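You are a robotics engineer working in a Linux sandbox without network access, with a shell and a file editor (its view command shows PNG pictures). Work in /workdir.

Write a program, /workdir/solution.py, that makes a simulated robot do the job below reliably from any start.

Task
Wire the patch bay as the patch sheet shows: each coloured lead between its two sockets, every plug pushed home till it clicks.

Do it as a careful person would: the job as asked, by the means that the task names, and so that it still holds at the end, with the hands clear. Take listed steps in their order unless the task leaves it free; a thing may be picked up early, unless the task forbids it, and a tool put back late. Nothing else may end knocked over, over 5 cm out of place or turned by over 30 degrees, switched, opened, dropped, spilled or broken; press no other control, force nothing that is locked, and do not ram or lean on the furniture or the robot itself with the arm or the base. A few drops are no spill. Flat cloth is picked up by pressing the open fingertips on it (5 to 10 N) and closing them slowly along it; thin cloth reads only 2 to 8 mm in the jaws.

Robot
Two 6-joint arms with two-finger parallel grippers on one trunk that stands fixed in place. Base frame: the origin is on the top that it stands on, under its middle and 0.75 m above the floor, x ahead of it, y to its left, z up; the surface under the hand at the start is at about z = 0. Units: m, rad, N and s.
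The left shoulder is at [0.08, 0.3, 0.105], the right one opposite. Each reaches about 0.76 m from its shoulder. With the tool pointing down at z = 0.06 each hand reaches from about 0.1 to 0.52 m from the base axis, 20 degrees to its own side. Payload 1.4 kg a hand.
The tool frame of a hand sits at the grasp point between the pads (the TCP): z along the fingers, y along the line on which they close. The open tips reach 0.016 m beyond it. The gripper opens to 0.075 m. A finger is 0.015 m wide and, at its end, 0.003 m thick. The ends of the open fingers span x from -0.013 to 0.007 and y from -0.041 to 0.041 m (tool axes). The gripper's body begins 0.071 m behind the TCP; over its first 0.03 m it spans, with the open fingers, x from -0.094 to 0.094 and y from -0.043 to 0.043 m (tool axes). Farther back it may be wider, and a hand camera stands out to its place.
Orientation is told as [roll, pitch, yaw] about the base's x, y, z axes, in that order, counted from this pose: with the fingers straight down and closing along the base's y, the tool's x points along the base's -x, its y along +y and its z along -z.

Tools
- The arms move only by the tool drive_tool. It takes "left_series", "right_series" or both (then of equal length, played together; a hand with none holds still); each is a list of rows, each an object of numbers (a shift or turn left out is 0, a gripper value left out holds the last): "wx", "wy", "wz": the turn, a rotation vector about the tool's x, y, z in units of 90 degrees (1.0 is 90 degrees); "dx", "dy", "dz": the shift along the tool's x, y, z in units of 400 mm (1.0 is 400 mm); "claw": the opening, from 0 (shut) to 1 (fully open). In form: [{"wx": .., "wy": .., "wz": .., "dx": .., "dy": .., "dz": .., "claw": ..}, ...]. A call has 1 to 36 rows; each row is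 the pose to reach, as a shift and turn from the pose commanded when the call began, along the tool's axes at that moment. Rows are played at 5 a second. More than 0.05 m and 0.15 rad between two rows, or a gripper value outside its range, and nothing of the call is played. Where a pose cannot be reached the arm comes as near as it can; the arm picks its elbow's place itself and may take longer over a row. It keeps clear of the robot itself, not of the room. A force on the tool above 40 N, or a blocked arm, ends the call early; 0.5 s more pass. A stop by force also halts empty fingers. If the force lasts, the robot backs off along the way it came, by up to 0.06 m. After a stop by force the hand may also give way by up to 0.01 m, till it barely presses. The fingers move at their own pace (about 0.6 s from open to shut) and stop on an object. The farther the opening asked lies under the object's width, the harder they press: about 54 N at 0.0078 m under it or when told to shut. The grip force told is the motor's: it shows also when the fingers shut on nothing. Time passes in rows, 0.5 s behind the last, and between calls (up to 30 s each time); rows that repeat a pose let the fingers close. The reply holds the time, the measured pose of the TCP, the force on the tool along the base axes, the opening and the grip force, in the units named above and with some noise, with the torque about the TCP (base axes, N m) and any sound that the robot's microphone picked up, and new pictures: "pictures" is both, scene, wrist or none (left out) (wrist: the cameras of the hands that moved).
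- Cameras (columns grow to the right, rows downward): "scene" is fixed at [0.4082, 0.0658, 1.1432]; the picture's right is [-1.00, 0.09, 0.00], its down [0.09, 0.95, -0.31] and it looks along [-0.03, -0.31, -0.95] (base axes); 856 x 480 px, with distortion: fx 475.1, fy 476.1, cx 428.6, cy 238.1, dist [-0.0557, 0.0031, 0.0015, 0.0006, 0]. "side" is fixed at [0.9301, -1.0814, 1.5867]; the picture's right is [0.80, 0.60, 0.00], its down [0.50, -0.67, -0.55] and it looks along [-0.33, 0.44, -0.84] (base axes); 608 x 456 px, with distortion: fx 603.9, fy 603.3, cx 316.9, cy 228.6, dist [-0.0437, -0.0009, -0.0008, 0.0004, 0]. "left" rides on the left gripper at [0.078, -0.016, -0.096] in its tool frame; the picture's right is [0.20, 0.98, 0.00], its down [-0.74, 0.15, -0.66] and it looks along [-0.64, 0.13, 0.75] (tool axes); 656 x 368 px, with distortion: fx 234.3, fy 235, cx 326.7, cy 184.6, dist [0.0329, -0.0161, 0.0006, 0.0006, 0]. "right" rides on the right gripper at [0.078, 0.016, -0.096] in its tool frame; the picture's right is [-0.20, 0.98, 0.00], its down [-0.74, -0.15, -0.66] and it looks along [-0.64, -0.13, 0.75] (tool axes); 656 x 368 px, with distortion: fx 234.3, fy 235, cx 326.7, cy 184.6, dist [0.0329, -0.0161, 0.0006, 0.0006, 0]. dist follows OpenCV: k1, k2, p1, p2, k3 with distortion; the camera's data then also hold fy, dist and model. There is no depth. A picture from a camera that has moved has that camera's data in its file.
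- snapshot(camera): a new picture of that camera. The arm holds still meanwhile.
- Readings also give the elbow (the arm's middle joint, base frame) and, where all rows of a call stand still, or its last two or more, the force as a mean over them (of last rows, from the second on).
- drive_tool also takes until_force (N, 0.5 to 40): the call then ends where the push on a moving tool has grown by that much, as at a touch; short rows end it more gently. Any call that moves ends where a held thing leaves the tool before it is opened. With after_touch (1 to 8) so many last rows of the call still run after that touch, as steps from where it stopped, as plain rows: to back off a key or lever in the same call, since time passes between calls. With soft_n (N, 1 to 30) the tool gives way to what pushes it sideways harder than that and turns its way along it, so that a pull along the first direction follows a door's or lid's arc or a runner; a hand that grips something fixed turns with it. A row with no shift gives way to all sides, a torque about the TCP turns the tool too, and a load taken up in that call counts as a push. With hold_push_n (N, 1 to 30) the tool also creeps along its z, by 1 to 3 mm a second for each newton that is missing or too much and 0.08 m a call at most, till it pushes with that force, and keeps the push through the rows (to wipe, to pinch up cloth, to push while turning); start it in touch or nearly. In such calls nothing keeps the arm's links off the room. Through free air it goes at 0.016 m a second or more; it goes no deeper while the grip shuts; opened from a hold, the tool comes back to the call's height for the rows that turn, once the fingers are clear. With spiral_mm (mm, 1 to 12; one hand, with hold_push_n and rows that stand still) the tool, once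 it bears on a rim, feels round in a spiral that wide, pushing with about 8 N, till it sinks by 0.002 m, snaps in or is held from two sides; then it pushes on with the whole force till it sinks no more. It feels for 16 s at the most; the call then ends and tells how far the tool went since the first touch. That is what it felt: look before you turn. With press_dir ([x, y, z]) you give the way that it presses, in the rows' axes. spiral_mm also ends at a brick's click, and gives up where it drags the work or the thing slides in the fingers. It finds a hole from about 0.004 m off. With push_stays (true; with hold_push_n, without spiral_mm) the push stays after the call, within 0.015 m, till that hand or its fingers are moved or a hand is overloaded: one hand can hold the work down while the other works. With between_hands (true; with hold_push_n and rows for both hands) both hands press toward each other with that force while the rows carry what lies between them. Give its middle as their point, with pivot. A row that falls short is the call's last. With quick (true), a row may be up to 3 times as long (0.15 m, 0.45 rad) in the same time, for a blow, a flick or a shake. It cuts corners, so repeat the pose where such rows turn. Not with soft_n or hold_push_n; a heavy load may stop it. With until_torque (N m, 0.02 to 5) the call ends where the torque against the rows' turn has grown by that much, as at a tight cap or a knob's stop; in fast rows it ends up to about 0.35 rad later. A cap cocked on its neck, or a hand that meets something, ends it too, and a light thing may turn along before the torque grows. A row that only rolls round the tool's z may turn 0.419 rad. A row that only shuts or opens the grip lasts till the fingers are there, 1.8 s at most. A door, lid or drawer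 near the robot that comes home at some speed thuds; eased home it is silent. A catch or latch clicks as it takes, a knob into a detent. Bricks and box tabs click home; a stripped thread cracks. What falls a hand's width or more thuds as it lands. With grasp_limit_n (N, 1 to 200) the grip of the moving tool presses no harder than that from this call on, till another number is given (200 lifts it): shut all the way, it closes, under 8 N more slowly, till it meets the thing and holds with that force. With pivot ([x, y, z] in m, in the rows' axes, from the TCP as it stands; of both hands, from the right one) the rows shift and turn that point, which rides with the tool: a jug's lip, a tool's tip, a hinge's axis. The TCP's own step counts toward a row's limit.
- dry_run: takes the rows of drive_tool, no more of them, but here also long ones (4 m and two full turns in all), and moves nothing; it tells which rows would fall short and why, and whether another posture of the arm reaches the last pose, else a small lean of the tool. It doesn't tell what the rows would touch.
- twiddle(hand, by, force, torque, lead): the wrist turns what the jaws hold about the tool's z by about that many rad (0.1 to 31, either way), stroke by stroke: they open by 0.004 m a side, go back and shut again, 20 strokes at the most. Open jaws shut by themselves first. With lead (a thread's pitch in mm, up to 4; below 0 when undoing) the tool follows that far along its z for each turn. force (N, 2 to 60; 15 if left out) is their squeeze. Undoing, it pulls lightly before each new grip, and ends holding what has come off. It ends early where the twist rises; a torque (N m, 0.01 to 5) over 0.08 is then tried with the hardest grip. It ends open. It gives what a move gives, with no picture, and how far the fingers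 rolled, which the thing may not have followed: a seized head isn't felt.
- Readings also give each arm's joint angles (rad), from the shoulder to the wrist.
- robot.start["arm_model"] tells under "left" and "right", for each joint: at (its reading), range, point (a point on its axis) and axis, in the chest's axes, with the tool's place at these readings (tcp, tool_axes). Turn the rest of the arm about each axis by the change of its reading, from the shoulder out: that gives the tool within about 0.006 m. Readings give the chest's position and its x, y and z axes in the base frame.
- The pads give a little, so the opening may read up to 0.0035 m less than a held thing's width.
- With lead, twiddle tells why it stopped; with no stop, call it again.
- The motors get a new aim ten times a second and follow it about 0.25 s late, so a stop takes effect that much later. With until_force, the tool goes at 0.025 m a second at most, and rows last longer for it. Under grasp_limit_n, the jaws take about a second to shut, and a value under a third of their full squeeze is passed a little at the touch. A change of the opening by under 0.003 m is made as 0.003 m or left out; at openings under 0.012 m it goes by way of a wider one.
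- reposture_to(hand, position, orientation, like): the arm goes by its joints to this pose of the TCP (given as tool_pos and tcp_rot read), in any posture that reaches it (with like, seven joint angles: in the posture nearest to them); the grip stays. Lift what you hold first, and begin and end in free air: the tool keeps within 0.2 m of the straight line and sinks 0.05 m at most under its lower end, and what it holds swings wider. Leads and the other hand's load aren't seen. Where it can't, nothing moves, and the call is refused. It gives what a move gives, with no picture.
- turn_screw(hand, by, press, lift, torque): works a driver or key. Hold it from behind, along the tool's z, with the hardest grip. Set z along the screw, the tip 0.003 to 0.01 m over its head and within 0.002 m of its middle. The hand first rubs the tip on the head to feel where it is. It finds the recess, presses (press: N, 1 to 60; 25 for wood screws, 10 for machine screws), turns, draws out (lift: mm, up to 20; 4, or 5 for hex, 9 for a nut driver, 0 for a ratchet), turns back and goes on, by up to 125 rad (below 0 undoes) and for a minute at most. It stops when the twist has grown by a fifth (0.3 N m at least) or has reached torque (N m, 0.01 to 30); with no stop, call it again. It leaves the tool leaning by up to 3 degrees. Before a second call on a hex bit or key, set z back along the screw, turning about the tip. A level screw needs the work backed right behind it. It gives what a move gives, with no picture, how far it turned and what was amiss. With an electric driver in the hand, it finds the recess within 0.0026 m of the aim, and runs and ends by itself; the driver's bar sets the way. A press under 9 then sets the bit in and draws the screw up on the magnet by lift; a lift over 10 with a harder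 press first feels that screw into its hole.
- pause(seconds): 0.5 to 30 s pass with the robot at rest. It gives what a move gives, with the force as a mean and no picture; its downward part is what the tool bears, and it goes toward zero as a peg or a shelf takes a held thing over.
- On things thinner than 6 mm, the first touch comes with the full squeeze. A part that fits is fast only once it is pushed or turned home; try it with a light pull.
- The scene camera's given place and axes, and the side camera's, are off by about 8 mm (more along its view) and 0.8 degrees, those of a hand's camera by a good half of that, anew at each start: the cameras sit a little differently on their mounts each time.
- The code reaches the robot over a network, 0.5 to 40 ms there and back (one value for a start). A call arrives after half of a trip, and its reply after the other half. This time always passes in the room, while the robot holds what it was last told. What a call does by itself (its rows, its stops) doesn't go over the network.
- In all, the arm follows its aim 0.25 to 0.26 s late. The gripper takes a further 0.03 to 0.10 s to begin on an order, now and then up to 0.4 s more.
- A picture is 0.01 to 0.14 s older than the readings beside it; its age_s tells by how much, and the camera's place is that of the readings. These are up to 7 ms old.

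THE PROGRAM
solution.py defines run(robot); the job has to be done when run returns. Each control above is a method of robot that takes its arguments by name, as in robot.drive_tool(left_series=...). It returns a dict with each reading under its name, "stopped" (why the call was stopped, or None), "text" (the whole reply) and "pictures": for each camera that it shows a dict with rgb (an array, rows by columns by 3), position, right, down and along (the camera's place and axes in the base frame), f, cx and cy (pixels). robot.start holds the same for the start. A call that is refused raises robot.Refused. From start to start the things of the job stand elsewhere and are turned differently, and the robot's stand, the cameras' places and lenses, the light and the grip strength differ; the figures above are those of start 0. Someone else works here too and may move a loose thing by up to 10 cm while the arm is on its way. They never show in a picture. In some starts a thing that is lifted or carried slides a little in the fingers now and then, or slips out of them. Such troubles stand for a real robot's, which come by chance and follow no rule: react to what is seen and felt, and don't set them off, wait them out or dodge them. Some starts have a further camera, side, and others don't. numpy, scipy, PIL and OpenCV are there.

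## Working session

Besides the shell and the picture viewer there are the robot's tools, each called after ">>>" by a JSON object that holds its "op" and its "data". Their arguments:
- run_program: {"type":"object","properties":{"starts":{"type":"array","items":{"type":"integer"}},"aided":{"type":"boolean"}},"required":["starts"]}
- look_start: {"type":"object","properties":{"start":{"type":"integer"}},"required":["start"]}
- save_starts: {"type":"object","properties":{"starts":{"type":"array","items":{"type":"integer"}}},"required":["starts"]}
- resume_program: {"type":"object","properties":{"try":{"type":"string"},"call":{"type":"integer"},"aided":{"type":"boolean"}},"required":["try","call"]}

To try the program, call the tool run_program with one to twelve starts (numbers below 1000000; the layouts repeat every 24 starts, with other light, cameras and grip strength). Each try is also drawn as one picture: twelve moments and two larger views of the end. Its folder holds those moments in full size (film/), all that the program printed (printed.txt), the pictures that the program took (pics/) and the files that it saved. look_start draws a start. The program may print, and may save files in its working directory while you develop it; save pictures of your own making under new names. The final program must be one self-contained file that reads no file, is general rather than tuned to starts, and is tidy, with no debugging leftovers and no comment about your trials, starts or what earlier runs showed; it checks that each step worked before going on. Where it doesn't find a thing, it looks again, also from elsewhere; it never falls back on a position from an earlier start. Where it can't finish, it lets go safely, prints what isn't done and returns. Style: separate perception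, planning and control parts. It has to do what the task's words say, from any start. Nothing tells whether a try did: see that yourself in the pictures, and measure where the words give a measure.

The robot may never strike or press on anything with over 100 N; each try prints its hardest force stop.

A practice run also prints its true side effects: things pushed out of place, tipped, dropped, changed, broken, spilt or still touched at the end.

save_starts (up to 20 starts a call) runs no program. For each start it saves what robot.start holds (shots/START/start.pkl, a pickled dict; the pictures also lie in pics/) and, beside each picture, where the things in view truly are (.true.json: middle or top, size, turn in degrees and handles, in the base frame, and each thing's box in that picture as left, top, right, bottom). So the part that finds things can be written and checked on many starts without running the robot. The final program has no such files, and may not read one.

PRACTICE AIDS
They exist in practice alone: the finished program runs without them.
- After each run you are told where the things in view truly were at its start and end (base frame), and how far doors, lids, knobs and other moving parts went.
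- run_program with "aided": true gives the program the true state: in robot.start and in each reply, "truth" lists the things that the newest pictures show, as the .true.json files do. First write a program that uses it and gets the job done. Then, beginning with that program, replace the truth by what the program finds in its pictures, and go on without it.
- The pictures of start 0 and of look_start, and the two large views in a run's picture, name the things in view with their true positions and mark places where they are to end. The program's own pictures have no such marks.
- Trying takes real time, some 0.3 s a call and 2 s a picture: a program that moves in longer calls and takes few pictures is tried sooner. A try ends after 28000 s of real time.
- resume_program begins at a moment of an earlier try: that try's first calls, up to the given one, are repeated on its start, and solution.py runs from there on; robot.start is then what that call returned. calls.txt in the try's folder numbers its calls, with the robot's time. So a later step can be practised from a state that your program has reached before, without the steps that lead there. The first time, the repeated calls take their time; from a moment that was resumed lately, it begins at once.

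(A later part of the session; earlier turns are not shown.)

```bash
cd /workdir && cat src/32_clutter.py src/35_sheet.py src/50_arm.py src/55_room.py src/60_table.py
```

```text
class Clutter:
    """A map of where leads of other colours than one lie on the table."""

    CELL = 0.002

    def __init__(self, colour, centre):
        self.colours = [other for other in HUES if other != colour]
        self.grid = plane_grid(0.22, 0.58, self.CELL) + centre * [1, 1, 0] + 0.004 * UP
        self.taken = np.zeros(self.grid.shape[:2], bool)
        self.distances = np.ones(self.grid.shape[:2], np.float32)

    def update(self, view, own_plugs, reach):
        """Take over what the view shows within reach of its camera."""
        pixels = view.project(self.grid)
        shown = (sample_image(view.open, pixels) > 0.99) & (norm(self.grid - view.pose.p) < reach)
        logs = cv2.GaussianBlur(sample_image(view.logs, pixels), (0, 0), 0.5)

        def standing_out(image):
            image = np.where(shown, image, 9.0).astype(np.float32)
            return cv2.morphologyEx(image, cv2.MORPH_TOPHAT, cv2.getStructuringElement(cv2.MORPH_ELLIPSE, (11, 11)))
        bright = ramp(standing_out(logs.max(axis=-1)), 0.3, 0.7)
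        not_metal = np.all([np.ones_like(shown)] + [plug.gaps(self.grid, COLLAR) > 0.009 for plug in own_plugs], axis=0)
        matches = [colour_match(logs, colour) * bright * (True if HUES[colour] else not_metal) for colour in self.colours]
        self.taken = np.where(shown, np.max(matches, axis=0) > 0.45, self.taken)
        count, labels, stats, _ = cv2.connectedComponentsWithStats(self.taken.astype(np.uint8))
        self.taken &= stats[labels, cv2.CC_STAT_AREA] >= 12
        self.distances = cv2.distanceTransform((~self.taken).astype(np.uint8), cv2.DIST_L2, 3) * self.CELL

    def gaps(self, points):
        """How far points on the table are from the nearest of these leads."""
        cells = np.round((points - self.grid[0, 0])[..., :2] / self.CELL).astype(int)
        cells = np.clip(cells, 0, np.array(self.taken.shape) - 1)
        return self.distances[cells[..., 0], cells[..., 1]]


# =============================================================================
# Perception: the patch sheet
# =============================================================================

# The card's face has x up the card and y to the reader's right; its stand has x toward the reader.
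CARD_LEAN, CARD_LENGTH, CARD_HALF_WIDTH, STAND_DEPTH = np.radians(30), 0.245, 0.17, 0.153
CARD_FACE = Pose(np.zeros(3), turn([0, -np.pi / 2 - CARD_LEAN, 0]))
CARD_DOTS = np.array([[0.174 - 0.045 * row, (column - 2.5) * 0.051, 0.0] for row in range(2) for column in range(6)])


def card_look(points):
    """Rough brightness of the card at points of its face, whatever wiring it shows."""
    up, aside = points[..., 0] * 1000, abs(points[..., 1]) * 1000
    panel = np.interp(up, [93, 96, 112, 115, 189, 191, 208, 212], [1, -0.4, -0.4, 0.35, 0.35, 0.8, 0.7, 1])
    return np.where(up < 0, -0.4, np.where(aside < 158, panel, 1.0)).astype(np.float32)


def find_card(view, guess, reach, turns_deg, cell):
    """The pose of the card's stand, searched for within reach (x, y) of a guess, and how well it matches."""
    middle = np.array([0.112, 0.0, 0.0])
    look = card_look(plane_grid(0.124, 0.166, cell) + middle)
    look = local_contrast(look, np.ones_like(look), 0.7, 0.02 / cell)
    grid = plane_grid(0.124 + 2 * cell, 0.166 + reach[1], cell) + middle
    best = (-1.0, guess)
    for angle, ahead in grid_of(np.radians(turns_deg), np.arange(-reach[0], reach[0] + 1e-6, 2 * cell)):
        face = guess @ Pose(np.zeros(3), turn([0, 0, angle])) @ Pose([ahead, 0, 0]) @ CARD_FACE
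        pixels = view.project(face.to_world(grid))
        valid = np.floor(sample_image(view.open, pixels) + 1e-3)
        seen = local_contrast(sample_image(view.grey, pixels), valid, 0.7, 0.02 / cell)
        score, cells = peak_of(cv2.matchTemplate(seen, look, cv2.TM_CCORR) / np.sum(look * look))
        if score > best[0]:
            best = (score, face @ Pose(np.append(cells * cell, 0)) @ CARD_FACE.inverse())
    return best[1], best[0]


def dot_colours(view, stand):
    """For each dot of the diagram, how well it fits each colour or is blank; nothing where it is hidden."""
    face = stand @ CARD_FACE
    angles = np.radians(np.arange(0, 360, 30))
    circle = np.column_stack([np.cos(angles), np.sin(angles), 0 * angles])
    shifts = plane_grid(0.006, 0.008, 0.002).reshape(-1, 1, 1, 3)
    inner, outer = (face.to_world(shifts + CARD_DOTS[:, None] + radius * circle) for radius in (0.005, 0.0135))
    logs = np.median(view.sample(view.logs, inner), axis=2) - np.median(view.sample(view.logs, outer), axis=2)
    best = np.argmax(norm(view.sample(view.logs, inner) - np.median(view.sample(view.logs, outer), axis=2, keepdims=True))
                     .min(axis=2).clip(0, 0.6).sum(axis=1))
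    logs, shown = logs[best], view.sample(view.open, inner[best]).min(axis=1) > 0.9
    light, plain = logs.mean(axis=1), colour_match(logs, "grey")
    fits = [colour_match(logs, colour) if HUES[colour] else plain * ramp(light, 0.05, 0.25) for colour in HUES]
    return np.column_stack(fits + [plain * ramp(light, -0.15, -0.4)]) * shown[:, None]


def wiring_of(fits):
    """The two sockets of each colour, if every dot is clear and the dots pair up."""
    ranked = np.sort(fits, axis=1)
    pairs = {colour: np.flatnonzero(fits.argmax(axis=1) == i).tolist() for i, colour in enumerate(HUES)}
    pairs = {colour: tuple(pair) for colour, pair in pairs.items() if pair}
    clear = (ranked[:, -1] > 2 * ranked[:, -2] + 0.25).all() and all(len(pair) == 2 for pair in pairs.values())
    return pairs if clear and pairs else None


def survey_card(view, guess, reach, swing):
    """The pose of the card's stand, searched for within reach and swing of a guess, or None."""
    rough = [find_card(view, guess, reach, [angle], 0.008) for angle in range(-swing, swing + 1, 8)]
    fits = []
    for stand, score in sorted(rough, key=lambda fit: -fit[1])[:4]:
        for near, step, cell in ((0.024, 3.0, 0.004), (0.008, 1.0, 0.002)):
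            stand, score = find_card(view, Pose(stand.p * [1, 1, 0], stand.R), (near, near), step * np.arange(-3, 4), cell)
        fits.append((score, Pose(stand.p * [1, 1, 0], stand.R)))
    score, stand = max(fits, key=lambda fit: fit[0])
    return stand if score > 0.42 else None


# =============================================================================
# Arm model: kinematics, and what the joint readings are off by
# =============================================================================

JOINTS = [0, 1, 3, 4, 5, 6]


class Arm:
    """Kinematics of one arm, with joint offsets, sag and the hand camera's mounting error."""

    LINK_MASSES = (1.0, 1.0, 0.5, 0.9)
    SAG_PER_NM = np.radians([0.0, 0.14, 0.11, 0.4, 0.5, 0.0])
    SLACK = np.radians([0.0, -0.85, 0.15, 0.0, 0.0, 0.0])
    GIVE_PER_NM = 1 / np.array([80.0, 80.0, 80.0, 9.3, 9.5, 10.0])

    def __init__(self, start, side):
        model = start["arm_model"][side]
        chest = Pose(start["chest position"], np.transpose(start["chest axes"]))
        self.rest = np.array(model["at"])[JOINTS]
        self.low, self.high = np.array(model["range"])[JOINTS].T
        self.points = chest.to_world(np.array(model["point"])[JOINTS])
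        self.axes = unit(np.array(model["axis"])[JOINTS]) @ chest.R.T
        u, _, vt = np.linalg.svd(np.transpose(model["tool_axes"]))
        self.tool = chest @ Pose(model["tcp"], u @ vt)
        self.ahead, _ = self.inverse(Pose(self.points[0] * [1, 1, 0] + [0.27, 0.0, 0.12], FINGERS_DOWN))
        self.adjust(np.zeros(15))

    def adjust(self, errors):
        """Take the joints' offsets, the camera's mounting error, and the error of the tool's place right ahead."""
        self.offsets, self.mount = self.SLACK + errors[:6], errors[6:12]
        bent = self.ahead + self.offsets + self.sag(self.ahead)
        self.shift = errors[12:15] + self.forward(self.ahead).p - self.forward(bent).p

    def chain(self, q):
        """Tool pose, joint points and joint axes at the angles q (which may be stacked)."""
        link = Pose(np.zeros(q.shape[:-1] + (3,)), np.broadcast_to(np.eye(3), q.shape[:-1] + (3, 3)))
        turns = turn(self.axes * (q - self.rest)[..., None])
        points, axes = [], []
        for i, point in enumerate(self.points):
            points.append(link.p + link.R @ point)
            axes.append(link.R @ self.axes[i])
            link = link @ Pose(point - turns[..., i, :, :] @ point, turns[..., i, :, :])
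        return link @ self.tool, np.stack(points, -2), np.stack(axes, -2)

    def forward(self, q):
        return self.chain(q)[0]

    def inverse(self, goal, margin=0.0):
        """Joint angles nearest to the goal pose(s) within the joints' ranges, and by how much they miss."""
        away = goal.p - self.points[0]
        q = np.zeros(goal.p.shape[:-1] + (6,)) + [0.0, 0.5, 1.3, 1.1, np.pi / 2, 0.0]
        q[..., 0] = np.arctan2(away[..., 1], away[..., 0]) * self.axes[0, 2]
        low, high = self.low + margin, self.high - margin
        for _ in range(25):
            tool, points, axes = self.chain(q)
            miss = np.concatenate([goal.p - tool.p, 0.1 * rotvec_of(goal.R @ np.swapaxes(tool.R, -1, -2))], -1)
            effect = np.concatenate([np.cross(axes, tool.p[..., None, :] - points), 0.1 * axes], -1)
            pull = (effect @ miss[..., None])[..., 0]
            effect = effect * ~(((q <= low) & (pull < 0)) | ((q >= high) & (pull > 0)))[..., None]
            step = np.linalg.solve(effect @ np.swapaxes(effect, -1, -2) + 1e-4 * np.eye(6), effect @ miss[..., None])[..., 0]
            q = np.clip(q + step / np.maximum(1, 2.5 * np.abs(step).max(axis=-1, keepdims=True)), low, high)
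            if np.abs(step).max() < 1e-4:
                break
        return q, norm(miss)

    def sag(self, q):
        """How far the weight of the links bends each joint."""
        tool, points, axes = self.chain(q)
        joint = np.moveaxis(points, -2, 0)
        centres = ((joint[1] + joint[2]) / 2, (joint[2] + joint[3]) / 2, joint[4], joint[5] + 0.03 * tool.R[..., 2])
        torque = 0.0
        for centre, mass, carriers in zip(centres, self.LINK_MASSES, (2, 3, 4, 6)):
            moment = np.cross(centre[..., None, :] - points, -9.8 * mass * UP)
            torque = torque + np.sum(axes * moment, axis=-1) * (np.arange(6) < carriers)
        return torque * self.SAG_PER_NM

    def correction(self, q):
        """The motion that takes the hand from where it is read to where it truly is."""
        return self.forward(q + self.offsets + self.sag(q)).shifted(self.shift) @ self.forward(q).inverse()

    def true_camera(self, q, told):
        return self.correction(q) @ told @ Pose(self.mount[:3], turn(self.mount[3:]))

    def reading_for(self, goal):
        """The pose(s) to command for the true goal, or for the nearest that the joints allow."""
        q, _ = self.inverse(goal.shifted(-self.shift))
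        q = q - self.offsets - self.sag(q)
        cramped = ((q < self.low + 0.02) | (q > self.high - 0.02)).any(axis=-1)
        if cramped.any():
            q = np.where(cramped[..., None], self.inverse(self.forward(q), 0.02)[0], q)
        return self.forward(q)

    def braced(self, goal, point, force):
        """What to aim at so that the soft joints hold the goal while a point of the tool exerts the force."""
        q, _ = self.inverse(goal)
        tool, points, axes = self.chain(q)
        torque = np.sum(axes * np.cross(tool.to_world(point) - points, force), axis=-1)
        return self.forward(q + torque * self.GIVE_PER_NM)

    def reaches(self, goal, margin=0.04):
        """Whether the true goal(s) can be had with that much room to the joints' limits."""
        q, miss = self.inverse(goal.shifted(-self.shift), -0.1)
        q = q - self.offsets - self.sag(q)
        return (miss < 5e-4) & ((q > self.low + margin) & (q < self.high - margin)).all(axis=-1)


class Calibration:
    """Fits the arm's errors and the bay's pose to all sightings of the sockets so far."""

    SPREAD = np.concatenate([np.radians([0.6, 0.4, 0.4, 2.4, 2.0, 2.2]), [0.003, 0.003, 0.007], [0.008] * 3,
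                             [0.002] * 3, [0.03, 0.03, 0.05]])

    def __init__(self, arm, bay):
        self.arm, self.first_guess, self.bay = arm, bay, bay
        self.values = np.zeros(len(self.SPREAD))
        self.sightings = []

    def add(self, view, numbers, pixels):
        self.lens = view
        self.sightings.append((view.angles, view.told, numbers, pixels))

    def fit(self):
        """Gives the typical error, in pixels, of each sighting."""
        angles, told, numbers, pixels = zip(*self.sightings)
        angles, told = np.array(angles), Pose.stack(told)
        which = np.repeat(np.arange(len(numbers)), [len(part) for part in numbers])
        sockets, pixels = SOCKETS[np.concatenate(numbers)], np.concatenate(pixels)

        def errors(values):
            x = values * self.SPREAD
            self.arm.adjust(x[:15])
            self.bay = self.first_guess.nudged(np.array([x[15], x[16], 0, 0, 0, x[17]]))
            seen = self.arm.true_camera(angles, told).inverse()[which].to_world(self.bay.to_world(sockets)[:, None])
            return self.lens.project(seen[:, 0], Pose(np.zeros(3))) - pixels
        self.values = least_squares(lambda x: np.append(errors(x) / 1.2, x), self.values,
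                                    loss="soft_l1", f_scale=2.0, max_nfev=12).x
        left = norm(errors(self.values))
        return np.array([np.median(left[which == i]) for i in range(len(numbers))])


# =============================================================================
# Planning: what the hand has to keep clear of
# =============================================================================

PAD = np.array([-0.004, 0.0, 0.012])
FINGERTIP = np.array([-0.003, 0.0, 0.016])
CORNER = np.array([-0.094, 0.0, -0.071])
ARCH_TOP = 0.22


def ahead(heading_deg):
    angle = np.radians(heading_deg)
    return np.stack([np.cos(angle), np.sin(angle), np.zeros_like(angle)], -1)


def heading_of(vector):
    return np.degrees(np.arctan2(vector[..., 1], vector[..., 0]))


def stance_of(pose):
    """Heading and tilt of the tool, in degrees."""
    heading = heading_of(np.cross(pose.R[:, 1], UP))
    return heading, np.degrees(np.arctan2(pose.R[:, 2] @ ahead(heading), -pose.R[2, 2]))


def tool_at(point, place, heading, tilt):
    """The tool pose(s) with that heading and tilt that bring a point of the tool to the place."""
    return Pose.placing(point, place, attitude(heading, tilt))


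def hand_spheres(width):
    """Centres and radii of spheres along the edges of the fingers, the palm and the camera, in the tool's frame."""
    spheres = [(x, side * (width / 2 + 0.003 + 0.022 * part), 0.016 - 0.087 * part, 0.0)
               for part in np.linspace(0, 1, 6) for side in (-1, 1)
               for x in np.linspace(0.007, -0.013 - 0.082 * part, 2 + round(2 * part))]
    spheres += [(x, y, z, 0.0) for x in (-0.095, -0.05, 0.0) for y in (-0.043, 0.0, 0.043) for z in (-0.071, -0.101)]
    spheres += [(0.085, 0.016, -0.105, 0.028), (0.04, 0.008, -0.115, 0.025), (0.0, 0.0, -0.13, 0.04), (0.0, 0.0, -0.19, 0.04)]
    spheres = np.array(spheres)
    return spheres[:, :3], spheres[:, 3]


def blank_out_hand(view, width):
    """Mark the fingers and the palm in a view of the hand's own camera."""
    points, radii = hand_spheres(width)
    finger = (radii == 0) & (points[:, 2] > -0.075)
    for part in (finger & (points[:, 1] > 0), finger & (points[:, 1] < 0), (radii == 0) & (points[:, 2] < -0.07)):
        view.blank_out(view.tool.to_world(np.vstack([points[part], points[part] * [1, 0, 1] + np.sign(points[part] * [0, 1, 0]) * (width / 2 - 0.002)])))


class Room:
    """The bay, the sheet's stand and the robot's own trunk and shoulder."""

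    def __init__(self, bay, stand, shoulder):
        self.bay, self.stand, self.shoulder = bay, stand, shoulder
        self.holes = bay.to_world(SOCKETS)

    def gaps(self, points, headroom=0.0):
        """How far points are from the nearest of these things; headroom makes the bay that much taller."""
        own = self.bay.to_own(points)
        beyond = np.concatenate([abs(own[..., :2]) - BAY_HALF, own[..., 2:] - headroom], -1)
        bay = norm(np.maximum(beyond, 0)) + np.minimum(beyond.max(axis=-1), 0)
        own = self.stand.to_own(points)
        beyond = np.stack([own[..., 0] * np.cos(CARD_LEAN) + own[..., 2] * np.sin(CARD_LEAN), -own[..., 0] - STAND_DEPTH,
                           abs(own[..., 1]) - CARD_HALF_WIDTH, own[..., 2] - CARD_LENGTH * np.cos(CARD_LEAN)], -1)
        stand = norm(np.maximum(beyond, 0)) + np.minimum(beyond.max(axis=-1), 0)
        shoulder = np.maximum(norm(points[..., :2] - self.shoulder[:2]) - 0.06, points[..., 2] - 0.135)
        return np.minimum.reduce([bay, stand, shoulder, norm(points[..., :2]) - 0.088])

    def clearance(self, poses, width=0.03, headroom=0.0):
        """How far the hand is from the nearest of these things at the pose(s)."""
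        centres, radii = hand_spheres(width)
        return (self.gaps(poses.to_world(centres), headroom) - radii).min(axis=-1)

    def blank_out(self, view):
        """Mark the bay and the sheet in a view as no place for a lead that lies on the table."""
        box = grid_of([-1, 1], [-1, 1], [-1, 0]) * np.append(BAY_HALF - 0.002, BAY_HEIGHT)
        card = grid_of([0.005, CARD_LENGTH], [-CARD_HALF_WIDTH, CARD_HALF_WIDTH], [0])
        foot = grid_of([-1, 1], [-1, 1], [-1]) * np.append(BAY_HALF + [0.0, BAY_FOOT], BAY_HEIGHT - 0.002)
        view.blank_out(self.bay.to_world(box))
        view.blank_out(self.bay.to_world(foot))
        view.blank_out((self.stand @ CARD_FACE).to_world(card))


# =============================================================================
# Planning: moves over the table
# =============================================================================

GRIP_PLACE = -0.015
CABLE_PLACES = (-0.06, -0.085)
STEEP = -34.0


class Grasp(namedtuple("Grasp", "plug place aside heading tilt")):
    """How to take a lying lead: at which place along the plug's axis, how far to its left, and with which stance."""

    @property
    def spot(self):
        return self.plug.at(self.place) + self.aside * np.cross(self.plug.axis, UP)


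def on_table(place, heading, tilt):
    """Tool pose(s) with the pads over the place and the fingertips just on the table."""
    pose = tool_at(PAD, place, heading, tilt)
    lowest = pose.to_world([[-0.011, 0, 0.016], [0.005, 0, 0.016]])[..., 2].min(axis=-1)
    return pose.shifted(-lowest[..., None] * UP)


def wrapped(degrees):
    return (degrees + 180) % 360 - 180


def sides_of(plugs):
    """For each plug of a lead, the side to which its cable bends, seen from its tip: 1 left, -1 right."""
    if len(plugs) < 2:
        return [1]
    apart = (plugs[1].at(-0.09) - plugs[0].at(-0.09)) @ np.cross(plugs[0].axis, UP)
    return [1, -1] if apart > 0 else [-1, 1]


def finger_marks(places, along, aside=0.0, steep=True):
    """Points of the table that the fingers sweep when they close, that far left of the places, on things that lie along so."""
    lengthwise = [-0.008, 0.002, 0.012, 0.022] if steep else [-0.008, -0.002, 0.004, 0.01]
    ahead_by, left_by = grid_of(lengthwise, np.append(np.linspace(-0.008, aside - 0.016, 3), np.linspace(0.008, aside + 0.016, 3))).T[..., None]
    return places[..., None, :] + ahead_by * along[..., None, :] + left_by * np.cross(UP, along)[..., None, :]


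def lead_marks(places, along, side):
    """Points of the table under a lead in its shape of rest, given where one plug is taken and its partner's side."""
    legs = grid_of(np.arange(-0.045, 0.11, 0.012), [0.0, PLUG_SPACING])
    bend = [(0.108 + 0.024 * np.sin(angle), 0.024 * (1 - np.cos(angle))) for angle in np.linspace(0, np.pi, 7)]
    ahead_by, aside = np.vstack([legs, bend]).T[..., None]
    return places[..., None, :] + ahead_by * along[..., None, :] + side * aside * np.cross(UP, along)[..., None, :]


class TablePlanner:
    """Finds reachable, clear poses to look at a lead, take a plug, drag it, and stand it up.

    A plug can be set into a socket only if it was taken steeply, from beyond its cable end. The wrist
    allows that near the shoulder alone, so a lead that lies farther out is first dragged to a stage there.
    """

    def __init__(self, arm, room):
        self.arm, self.room = arm, room
        spots = grid_of(room.bay.p[0] + np.arange(-0.13, 0.061, 0.019), room.bay.p[1] + np.arange(-0.38, 0.381, 0.019),
                        [0.0], np.arange(-70, 71, 10.0))
        spots = spots[room.gaps(spots[:, :3]) > 0.035]
        spots = spots[self.feasible(on_table(spots[:, :3], spots[:, 3], STEEP), 0.012, 0.075)]
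        self.stages = spots[room.gaps(spots[:, :3] - 0.055 * ahead(spots[:, 3])) > 0.012]

    def feasible(self, poses, gap, margin=0.05):
        good = self.room.clearance(poses) > gap
        if good.any():
            good[good] = self.arm.reaches(poses[good], margin)
        return good

    def first_feasible(self, paths, gap, margin=0.05):
        """The number of the first of the paths whose poses are all feasible, or None."""
        for start in range(0, len(paths.p), 60):
            good = self.feasible(paths[start:start + 60], gap, margin).all(axis=-1)
            if good.any():
                return start + int(good.argmax())
        return None

    def viewpoint(self, target, heading):
        """A pose from which the hand's camera sees the target clear of the fingers."""
        tries = grid_of(np.arange(-90, 91, 15.0), np.arange(-20, 31, 10.0), [0.015, 0.035], [-0.08, 0.0, 0.08], [0.11, 0.15, 0.2])
        costs = abs(tries[:, 0] - heading) / 40 + abs(tries[:, 1]) / 15 + abs(tries[:, 2:]) @ [30, 15, 25]
        tries = tries[np.argsort(costs)]
        R = attitude(tries[:, 0], tries[:, 1])
        poses = Pose(target - (R @ tries[:, 2:, None])[..., 0], R)
        best = self.first_feasible(poses[:, None], 0.02)
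        return None if best is None else poses[best]

    def steepest(self, place, heading, least):
        """The pose with the pads at the place that is tilted back as far as the wrist allows."""
        poses = tool_at(PAD, place, heading, np.arange(least, 45.0))
        return poses[int(self.arm.reaches(poses, 0.05).argmax())]

    def grasp(self, holds, plugs, clutter, about=None):
        """The best way to take one of the holds (plug, place, handicap), with room for the fingers. None if there is none.

        Where the hand is over the plug already, about is its heading, and it has to stay near that.
        """
        grasps, costs = [], []
        for (plug, place, handicap), aside, steep in product(holds, (0.0, -0.0035, 0.0035, -0.007, 0.007), (True, False)):
            marks = finger_marks(plug.at(place), -plug.axis, aside, steep)
            gaps = np.min([clutter.gaps(marks)] + [other.gaps(marks, -0.07) - 0.005 for other in plugs if other is not plug], axis=0)
            burden = handicap + 2000 * abs(aside) + 300 * np.mean(gaps < 0.0005) ** 0.3 + 25 * np.mean(gaps < 0.005) ** 0.3
            for skew, tilt in product((0, -9, 9, 180), (STEEP, STEEP + 1.5, STEEP + 3, -22) if steep else (-10, 0, 15, 30)):
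                heading = wrapped(heading_of(-plug.axis) + skew)
                if about is None or abs(wrapped(heading - about)) < 50:
                    grasps.append(Grasp(plug, place, aside, heading, tilt))
                    costs.append(burden + abs(skew) + 0.4 * (tilt - STEEP) + 15 * (tilt > STEEP + 3))
        if not grasps:
            return None
        grasps = [grasps[index] for index in np.argsort(costs, kind="stable")]
        poses = on_table(*map(np.array, zip(*[(grasp.spot, grasp.heading, grasp.tilt) for grasp in grasps])))
        best = self.first_feasible(poses[:, None], *((0.005, 0.05) if about is None else (0.002, 0.04)))
        return None if best is None else grasps[best]

    def drag(self, pose, plug, side, clutter, least):
        """Poses that drag the lead in the jaws to a stage, or that at least turn it toward one."""
        start, place = pose.to_world(PAD) * [1, 1, 0], plug.at(GRIP_PLACE) * [1, 1, 0]
        heading, tilt = stance_of(pose)
        spots, along = self.stages[:, :3], ahead(self.stages[:, 3])
        swing = wrapped(self.stages[:, 3] - heading_of(-plug.axis))
        parts = np.linspace(0, 1, 7)[1:]
        marks, beside = lead_marks(spots, along, side), side * PLUG_SPACING * np.cross(UP, along)
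        trails = place + parts[:, None] * (spots - place)[:, None]
        trails = np.concatenate([trails, trails + beside[:, None]], axis=1)
        costs = norm(spots - place) + 0.0012 * abs(swing)
        costs += 0.2 * (costs < least) + 3 * np.maximum(0.025 - self.room.gaps(spots + beside), 0)
        costs += 15 * np.maximum(0.014 - clutter.gaps(finger_marks(spots, along)).min(axis=1), 0)
        costs += 0.25 * np.sqrt(np.mean(clutter.gaps(marks) < 0.01, axis=1)) + 0.2 * np.mean(self.room.gaps(marks) < 0, axis=1)
        costs += 0.2 * np.mean(clutter.gaps(trails) < 0.015, axis=1)
        order = np.argsort(costs)[:400]
        ends = spots[order] + (start - place) @ unit(-plug.axis * [1, 1, 0]) * along[order]
        for share in (1.0, 0.6, 0.3, 0.0):
            places = start + parts[:, None] * (ends - start)[:, None]
            paths = on_table(places, heading + share * swing[order, None] * parts, tilt)
            paths = paths[(self.room.gaps(places) > 0.008).all(axis=1)]
            best = self.first_feasible(paths, 0.002, 0.0)
            if best is not None:
                return list(paths[best])
        return None

    def raising(self, pose, held, side):
        """Poses that stand the held plug upright close over the table, so that the lead keeps its shape."""
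        heading, tilt = stance_of(pose)
        start = pose.to_world(held.tip)
        tries = grid_of(np.arange(-0.02, 0.2, 0.02), np.arange(-0.2, 0.21, 0.02), np.arange(-60, 61, 10.0))
        ends = start * [1, 1, 0] + np.column_stack([tries[:, :2], np.full(len(tries), 0.022)])
        partner = ends * [1, 1, 0] + 0.055 * ahead(tries[:, 2] + 90 * side)
        costs = norm(tries[:, :2] - [0.04, 0]) + 0.001 * abs(tries[:, 2] - heading)
        costs += 3 * np.maximum(0.04 - self.room.gaps(partner), 0) + 3 * np.maximum(ends[:, 0] - self.room.bay.p[0] - 0.08, 0)
        order = np.argsort(costs)
        parts = np.array([0.3, 0.5, 0.75, 1.0])
        paths = tool_at(held.tip, start + 0.008 * UP + parts[:, None] * (ends[order] - start)[:, None],
                        heading + parts * (tries[order, 2:] - heading), tilt + parts * (upright_tilt(held) - tilt))
        best = self.first_feasible(paths, 0.008, 0.03)
        return None if best is None else list(paths[best])


def carry_pose(arm, room, point, place, heading, tilt):
    """The reachable pose that comes nearest to having that point of the tool at the place, so turned, with no roll."""
    tries = grid_of(np.arange(0.0, 0.13, 0.015), np.arange(-100.0, 101.0, 5.0), [0.0, 5.0, 10.0])
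    tries = tries[np.argsort(abs(tries) @ [1000.0, 0.4, 2.0], kind="stable")]
    poses = tool_at(point, place + tries[:, :1] * ahead(heading_of(place - room.shoulder)), heading + tries[:, 1], tilt + tries[:, 2])
    return first_reachable(arm, poses[room.clearance(poses) > 0.005]) or poses[0]


def first_reachable(arm, poses):
    for start in range(0, len(poses.p), 100):
        good = arm.reaches(poses[start:start + 100], 0.03)
        if good.any():
            return poses[start + int(good.argmax())]
    return None


def upright_tilt(held):
    """The tool's tilt at which the plug in its jaws points straight down."""
    return np.degrees(np.arctan2(held.axis[0], held.axis[2]))
```

```bash
cd /workdir && cat src/65_wiring.py src/70_hand.py src/75_scout.py
```

```text
# =============================================================================
# Planning: the order of the work, and moves over the bay
# =============================================================================

ROW = 6


def parking_of(wiring):
    """For each colour, in the order of the work, the near socket from which its lead crosses no other."""
    return {colour: number for number, colour in enumerate(sorted(wiring, key=lambda colour: max(wiring[colour])))}


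def next_step(wiring, filled, home):
    """What to do next, as (verb, colour, sockets), or None when all is done.

    A lead can't be lowered across another one. So all leads are first set in side by side, each with one
    plug in its far socket, and then the near plugs, which the hand gets at freely, change places.
    """
    for number, colour in filled.items():
        if number in wiring[colour] and number not in home:
            return "press", colour, (number,)
        if number >= ROW and number not in wiring[colour]:
            return "shift", colour, (number, max(wiring[colour]))
    for colour, park in parking_of(wiring).items():
        if list(filled.values()).count(colour) < 2:
            return "bring", colour, (park, max(wiring[colour]))
    astray = [number for number in sorted(filled, reverse=True) if number not in wiring[filled[number]]]
    spare = [number for number in range(ROW) if number not in filled]
    for number in astray:
        if min(wiring[filled[number]]) in spare:
            return "shift", filled[number], (number, min(wiring[filled[number]]))
    return ("shift", filled[astray[0]], (astray[0], spare[0])) if astray else None


def best_heading(room, place, taken, wish=-44.0):
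    """The heading from which the hand holds an upright plug at a place clear of the room and the taken sockets."""
    headings = np.arange(-62.0, -9.0, 2.0)
    clear = room.clearance(tool_at(PAD, place * [1, 1, 0] + 0.1 * UP, headings, 53.0))
    others = room.holes[list(taken)] - place
    behind, aside = -ahead(headings) @ others.T, abs(ahead(headings + 90) @ others.T)
    half_width = np.interp(behind, [-0.012, 0.05, 0.06], [0.01, 0.027, 0.045])
    apart = np.hypot(np.maximum(aside - half_width, 0), np.maximum(-behind - 0.012, 0)) - BARREL_RADIUS
    merit = np.minimum(clear, 0.015) + np.minimum(apart.min(axis=1, initial=1.0), 0.016) - 0.00015 * abs(headings - wish)
    return headings[merit.argmax()]


def leans_of(plug, heading):
    """By how many degrees a standing plug's boot leans ahead, and to the right."""
    return np.degrees([np.arctan2(-plug.axis @ ahead(heading), -plug.axis[2]), np.arcsin(plug.axis @ ahead(heading + 90))])


def can_be_taken(plug, beside, heading):
    """Whether the fingers get at a plug that stands on the bay from behind, with another one in the socket beside it."""
    forward, sideways = leans_of(plug, heading)
    return -25 < forward < 70 and abs(sideways) < 25 + 0.2 * forward and norm((plug.at(GRIP_PLACE) - beside)[:2]) > 0.03


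def grasp_pose(plug, heading):
    """The pose that takes a standing plug by its barrel from behind, with the hand as far from its cable as may be."""
    forward, sideways = leans_of(plug, heading)
    tilt = np.clip(52 - forward, min(38, 59 - forward), 56)
    R = attitude(heading, tilt)
    R = turn(np.radians(np.clip(sideways, -22, 22)) * (R @ [-np.cos(np.radians(tilt + forward)), 0, np.sin(np.radians(tilt + forward))])) @ R
    return Pose.placing(PAD - [0, 0, 0.005], plug.at(GRIP_PLACE), R)


def stance_near(arm, room, point, place, heading, tilt):
    """The reachable, clear pose that comes nearest to having that point of the tool at the place, so turned."""
    tries = grid_of(np.arange(0, 37, 4.0), np.arange(-12, 37, 4.0), np.arange(-24, 25, 3.0))
    tries = tries[np.argsort(abs(tries) @ [1.0, 0.8, 0.7], kind="stable")]
    poses = tool_at(point, place + tries[:, :1] / 1000 * ahead(heading), heading + tries[:, 1], tilt + tries[:, 2])
    return first_reachable(arm, poses[room.clearance(poses) > 0.002]) or tool_at(point, place, heading, tilt)


def way_between(room, start, goal, taken):
    """Places for a plug's tip from over one near socket to over another, round the taken ones between them."""
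    holes = room.holes[[start, goal]]
    if not any(min(start, goal) < number < max(start, goal) for number in taken):
        return [holes[1] + 0.015 * UP]
    out = -0.032 * room.bay.R[:, 0] + 0.05 * UP
    middle = [holes[0] + share * (holes[1] - holes[0]) + out for share in (0.15, 0.5, 0.85)]
    return middle + [holes[1] + 0.03 * UP, holes[1] + 0.015 * UP]


# =============================================================================
# Control: one hand
# =============================================================================

class Trouble(Exception):
    """A step did not work out."""


class Slipped(Trouble):
    """The plug is no longer in the fingers."""


def interpolate(start, goals, step, angle_step):
    """Poses that lead from the start through the goals in steps no longer than given."""
    poses = []
    for goal in goals:
        distance, angle = start.gap_to(goal)
        count = max(1, int(np.ceil(max(distance / step, angle / angle_step))))
        swing = rotvec_of(start.R.T @ goal.R)
        poses += [Pose(start.p + part * (goal.p - start.p), start.R @ turn(part * swing))
                  for part in np.arange(1, count + 1) / count]
        start = goal
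    return poses


def calmed(path, rows=4):
    """The path averaged over one swing of a hanging plug, so that it leaves the plug still."""
    path = path[:1] * (rows - 2) + path + path[-1:] * (rows - 1)
    parts = [Pose.stack(path[i:i + rows]) for i in range(len(path) - rows + 1)]
    return [Pose(part.p.mean(axis=0), Rotation.from_matrix(part.R).mean().as_matrix()) for part in parts]


class Hand:
    """Drives one arm. Goals are true poses of the tool; the arm model turns them into commands."""

    MOST_ROWS = 36

    def __init__(self, robot, side):
        self.robot, self.side = robot, side
        self.arm = Arm(robot.start, side)
        self.reply = robot.start
        self.command = self.reading
        self.heard = ""

    def read(self, name):
        return self.reply[f"{self.side}_{name}"]

    @property
    def angles(self):
        return np.array(self.read("joint angles"))[JOINTS]

    @property
    def reading(self):
        return Pose(self.read("tool_pos"), Rotation.from_euler("xyz", self.read("tcp_rot")).as_matrix() @ FINGERS_DOWN)

    @property
    def pose(self):
        """Where the tool truly is."""
        return self.arm.correction(self.angles) @ self.reading

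    @property
    def aim(self):
        """Where the tool would truly come to rest in free air."""
        return self.arm.correction(self.angles) @ self.command

    @property
    def width(self):
        return self.read("width")

    def move(self, *goals, step=0.04, angle_step=0.13, rest=0, claw=None, calm=False, **options):
        """Go through the goals, then rest for some rows. Tells whether no stop came between."""
        path = interpolate(self.aim, goals, step, angle_step) if goals else []
        path = calmed([self.aim] + path) if calm else path
        readings = list(self.arm.reading_for(Pose.stack(path))) if path else []
        readings = interpolate(self.command, readings, 0.048, 0.145) if path else [self.command]
        readings += readings[-1:] * rest
        pictures = options.pop("pictures", "none")
        while readings:
            part, readings = readings[:self.MOST_ROWS], readings[self.MOST_ROWS:]
            if not self.play(part, claw, pictures="none" if readings else pictures, **options):
                return False
        return True

    def play(self, readings, claw, **options):
        rows = []
        for reading in readings:
            own = self.command.inverse() @ reading
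            values = np.concatenate([own.p / 0.4, rotvec_of(own.R) / (np.pi / 2)])
            rows.append(dict(zip(("dx", "dy", "dz", "wx", "wy", "wz"), values.tolist())))
            if claw is not None:
                rows[-1]["claw"] = float(claw)
        self.reply = self.robot.drive_tool(**{f"{self.side}_series": rows}, **options)
        self.heard += str(self.reply.get("heard") or "")
        short = re.search(r"row (\d+): .*?short by ([\d.]+) m and ([\d.]+) rad", self.reply["text"])
        whole = not self.reply["stopped"] and not short
        if whole:
            self.command = readings[-1]
        elif not self.reply["stopped"]:
            before, row = ([self.command] + readings)[int(short[1]) - 1:int(short[1]) + 1]
            line = Pose.stack([before] + interpolate(before, [row], 0.0005, 0.002))
            distance, angle = line.gap_to(row)
            self.command = line[np.argmin(abs(distance - float(short[2])) + 0.1 * abs(angle - float(short[3])))]
        else:
            self.command = self.reading
        return whole

    def look(self, *goals, **options):
        """Go through the goals and take a picture at rest."""
        self.move(*goals, **{"rest": 1, **options}, pictures="wrist")
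        if self.side not in self.reply["pictures"]:
            self.move(pictures="wrist")
        return self.view()

    def view(self):
        """The hand camera's picture of the last move, with the camera's true pose."""
        view = View(self.reply["pictures"][self.side])
        view.told, view.angles = view.pose, self.angles
        view.pose = self.arm.true_camera(view.angles, view.told)
        view.tool = view.reckoned = self.pose
        return view


# =============================================================================
# Control: getting about and looking round
# =============================================================================

TRAVEL_HEIGHT = 0.26


def overhead(hand, room, pose):
    """The place, heading and tilt of a pose high over the given one. The heading does not wrap within the wrist's range."""
    heading, _ = stance_of(pose)
    place = pose.to_world(PAD) * [1, 1, 0] + TRAVEL_HEIGHT * UP
    bearing = heading_of(place - room.shoulder)
    tries = grid_of(np.arange(0.0, 0.2, 0.02), np.arange(-40.0, 61.0, 5.0))
    tries = tries[np.argsort(500 * tries[:, 0] + abs(tries[:, 1] - 20 * np.cos(np.radians(heading - bearing))))]
    places = place + tries[:, :1] * ahead(bearing)
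    poses = tool_at(PAD, places, heading, tries[:, 1])
    best = int((hand.arm.reaches(poses, 0.05) & (room.clearance(poses) > 0.02)).argmax())
    return np.append(places[best], [bearing + wrapped(heading - bearing), tries[best, 1]])


def travel(hand, room, goal, **options):
    """Go to the goal with an empty hand: straight if that is clear, else high above everything."""
    start = hand.aim
    line = Pose.stack([start] + interpolate(start, [goal], 0.02, 0.1))
    gaps = room.clearance(line, 0.04, ARCH_TOP - BAY_HEIGHT)
    way = []
    if gaps.min() < np.clip(min(gaps[0], gaps[-1]) - 0.002, 0.0, 0.015) or start.gap_to(goal)[1] > 1.2:
        stations = np.linspace(overhead(hand, room, start), overhead(hand, room, goal), 5)
        stations[1:-1, 0] = np.maximum(stations[1:-1, 0], room.bay.p[0] - 0.02)
        way = list(tool_at(PAD, stations[:, :3], stations[:, 3], stations[:, 4]))
    return hand.move(*way, goal, **options)


class Scout:
    """Finds the bay, the sheet and the leads, and calibrates the arm on the way."""

    # Places of the tool (from the bay's middle, on the table), headings, tilts and rolls.
    BAY_LOOKS = ((0.02, 0.0, 0.14, 0, 5, 0), (0.02, -0.07, 0.11, 40, 5, 0), (-0.01, -0.05, 0.09, 0, 20, 15),
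                 (-0.01, 0.05, 0.09, 0, 20, -15), (0.02, 0.07, 0.11, -40, 5, 0), (0.03, 0.0, 0.11, 60, 10, 0),
                 (0.03, 0.0, 0.11, -60, 10, 0), (0.0, 0.0, 0.11, 0, 10, 0))
    # Places of the tool from the foot of the sheet, headings and tilts.
    SHEET_LOOKS = ((0.16, 0.1, 0.18, -100, 30), (0.16, 0.2, 0.18, -80, 20), (0.2, 0.0, 0.2, -105, 25), (0.2, -0.1, 0.2, -115, 20))
    # Places on the table, from the bay's middle, where a lead is looked for when the scene camera doesn't show it.
    TABLE_LOOKS = ((-0.08, 0.2), (-0.08, 0.36), (0.05, 0.42), (0.05, 0.22), (0.04, -0.22), (0.07, -0.36), (-0.06, -0.22), (-0.1, 0.0))

    def __init__(self, robot, hand):
        self.robot, self.hand = robot, hand
        self.scene_fix = Pose(np.zeros(3))
        self.overviews = []

    def scene(self):
        view = View(self.robot.snapshot(camera="scene")["pictures"]["scene"])
        view.pose = self.scene_fix @ view.pose
        return view

    def find_bay(self):
        """The bay's pose in the scene camera's picture, with the hand moved aside if it hides it."""
        hand, shoulder = self.hand, self.hand.arm.points[0]
        guess = Pose([0.3, shoulder[1], BAY_HEIGHT])
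        for aside in (None, 0.3, -0.25):
            if aside is not None:
                hand.move(Pose([0.33, shoulder[1] + aside, 0.2], attitude(0, 15)))
            self.overviews.append(self.scene())
            bay, score = find_plate(self.overviews[-1], guess, 0.25, range(-30, 31, 3))
            if score > 0.45:
                return bay
        raise Trouble("the patch bay was not found")

    def calibrate(self, seen):
        """Look at the sockets from several sides. Gives the bay's true pose."""
        hand, calibration = self.hand, Calibration(self.hand.arm, seen)
        for x, y, z, heading, tilt, roll in self.BAY_LOOKS:
            if len(calibration.sightings) == 5:
                break
            view = hand.look(Pose(calibration.bay.p * [1, 1, 0] + [x, y, z], attitude(heading, tilt, roll)), claw=1)
            sighting = survey_sockets(view, calibration.bay)
            if sighting:
                calibration.add(view, *sighting)
                calibration.fit()
        if len(calibration.sightings) < 3:
            raise Trouble("the sockets could not be made out")
        self.scene_fix = calibration.bay @ seen.inverse()
        for view in self.overviews:
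            view.pose = self.scene_fix @ view.pose
        return calibration.bay

    def read_sheet(self, bay):
        """The pose of the sheet's stand, and the two sockets of each colour."""
        hand, place = self.hand, bay.p * [1, 1, 0]
        hand.move(Pose(place + [0.01, 0.3, 0.16], attitude(45, 20)))
        fits, stand = np.zeros((len(SOCKETS), len(HUES) + 1)), None
        for look in (None,) + self.SHEET_LOOKS:
            guess = stand or Pose(place + [-0.13, -0.25, 0.0])
            if look:
                pose = guess @ Pose(look[:3], attitude(*look[3:]))
                view = hand.look(*[Pose(place + [0.03, 0.0, 0.2], attitude(-30, 20))] * (look == self.SHEET_LOOKS[0]), pose, claw=0)
                blank_out_hand(view, 0.004)
            else:
                view = self.scene()
                self.overviews.append(view)
            seen = survey_card(view, guess, (0.02, 0.025), 0) if stand else survey_card(view, guess, (0.22, 0.45), 40)
            if seen:
                stand, fits = stand or seen, fits + dot_colours(view, seen)
                if wiring_of(fits):
                    return stand, wiring_of(fits)
        raise Trouble("the patch sheet could not be read")

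    def find_lead(self, room, planner, colour, hints=()):
        """The plugs of a lead that lies on the table, from close by, and a map of the other leads."""
        clutter, places = self.spot_lead(room, colour)
        targets = [*hints, *places] + [room.bay.p * [1, 1, 0] + [x, y, 0] for x, y in self.TABLE_LOOKS]
        found, looked = [], []
        while targets and not (len(found) > 1 and found[0].score > 0.82 and found[1].score > 0.8):
            target = targets.pop(0)
            if any(norm(target - place) < 0.035 for place in looked):
                continue
            looked.append(target)
            plugs = self.look_for_plugs(room, planner, colour, target, clutter)
            found = distinct(found + plugs, 0.022)
            targets = [plug.at(GRIP_PLACE) for plug in plugs] + targets
            if found and found[0].score > 0.82:
                place, aside = found[0].at(GRIP_PLACE), np.cross(found[0].axis, UP)
                targets = [plug.at(GRIP_PLACE) for plug in found[1::-1]] + [place + 0.1 * aside, place - 0.1 * aside]
        if not found or found[0].score < 0.82:
            raise Trouble(f"the {colour} lead was not found on the table")
        return [plug for plug in found[:2] if plug.score > 0.75 * found[0].score], clutter

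    def spot_lead(self, room, colour):
        """A map of the other leads, and where the scene camera shows or has shown plugs of this one."""
        views = [self.scene()] + self.overviews[::-1]
        clutter, hints = Clutter(colour, room.bay.p + [0.0, 0.06, 0.0]), []
        for view in views:
            room.blank_out(view)
            plugs = [plug for plug in lying_plugs(view, colour, room.bay.p[:2] + [0, 0.06], (0.19, 0.55))[:2] if plug.score > 0.72]
            places = [plug.at(GRIP_PLACE) for plug in plugs]
            if view is views[0]:
                clutter.update(view, plugs, 3.0)
            if len(plugs) == 2 and norm(places[0] - places[1]) < 0.12 and plugs[1].score > 0.8:
                return clutter, [np.mean(places, axis=0)] + hints
            hints += places
        return clutter, hints

    def look_for_plugs(self, room, planner, colour, target, clutter):
        pose = planner.viewpoint(target, heading_of(target - room.shoulder) / 3)
        if pose is None:
            return []
        travel(self.hand, room, pose, claw=1)
        view = self.hand.look(rest=0)
        room.blank_out(view)
        plugs = lying_plugs(view, colour, target[:2], (0.14, 0.18))
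        plugs = [plug for plug in plugs[:2] if plug.score > max(0.7, 0.75 * plugs[0].score)]
        blank_out_hand(view, self.hand.width)
        clutter.update(view, plugs, 0.3)
        return plugs
```

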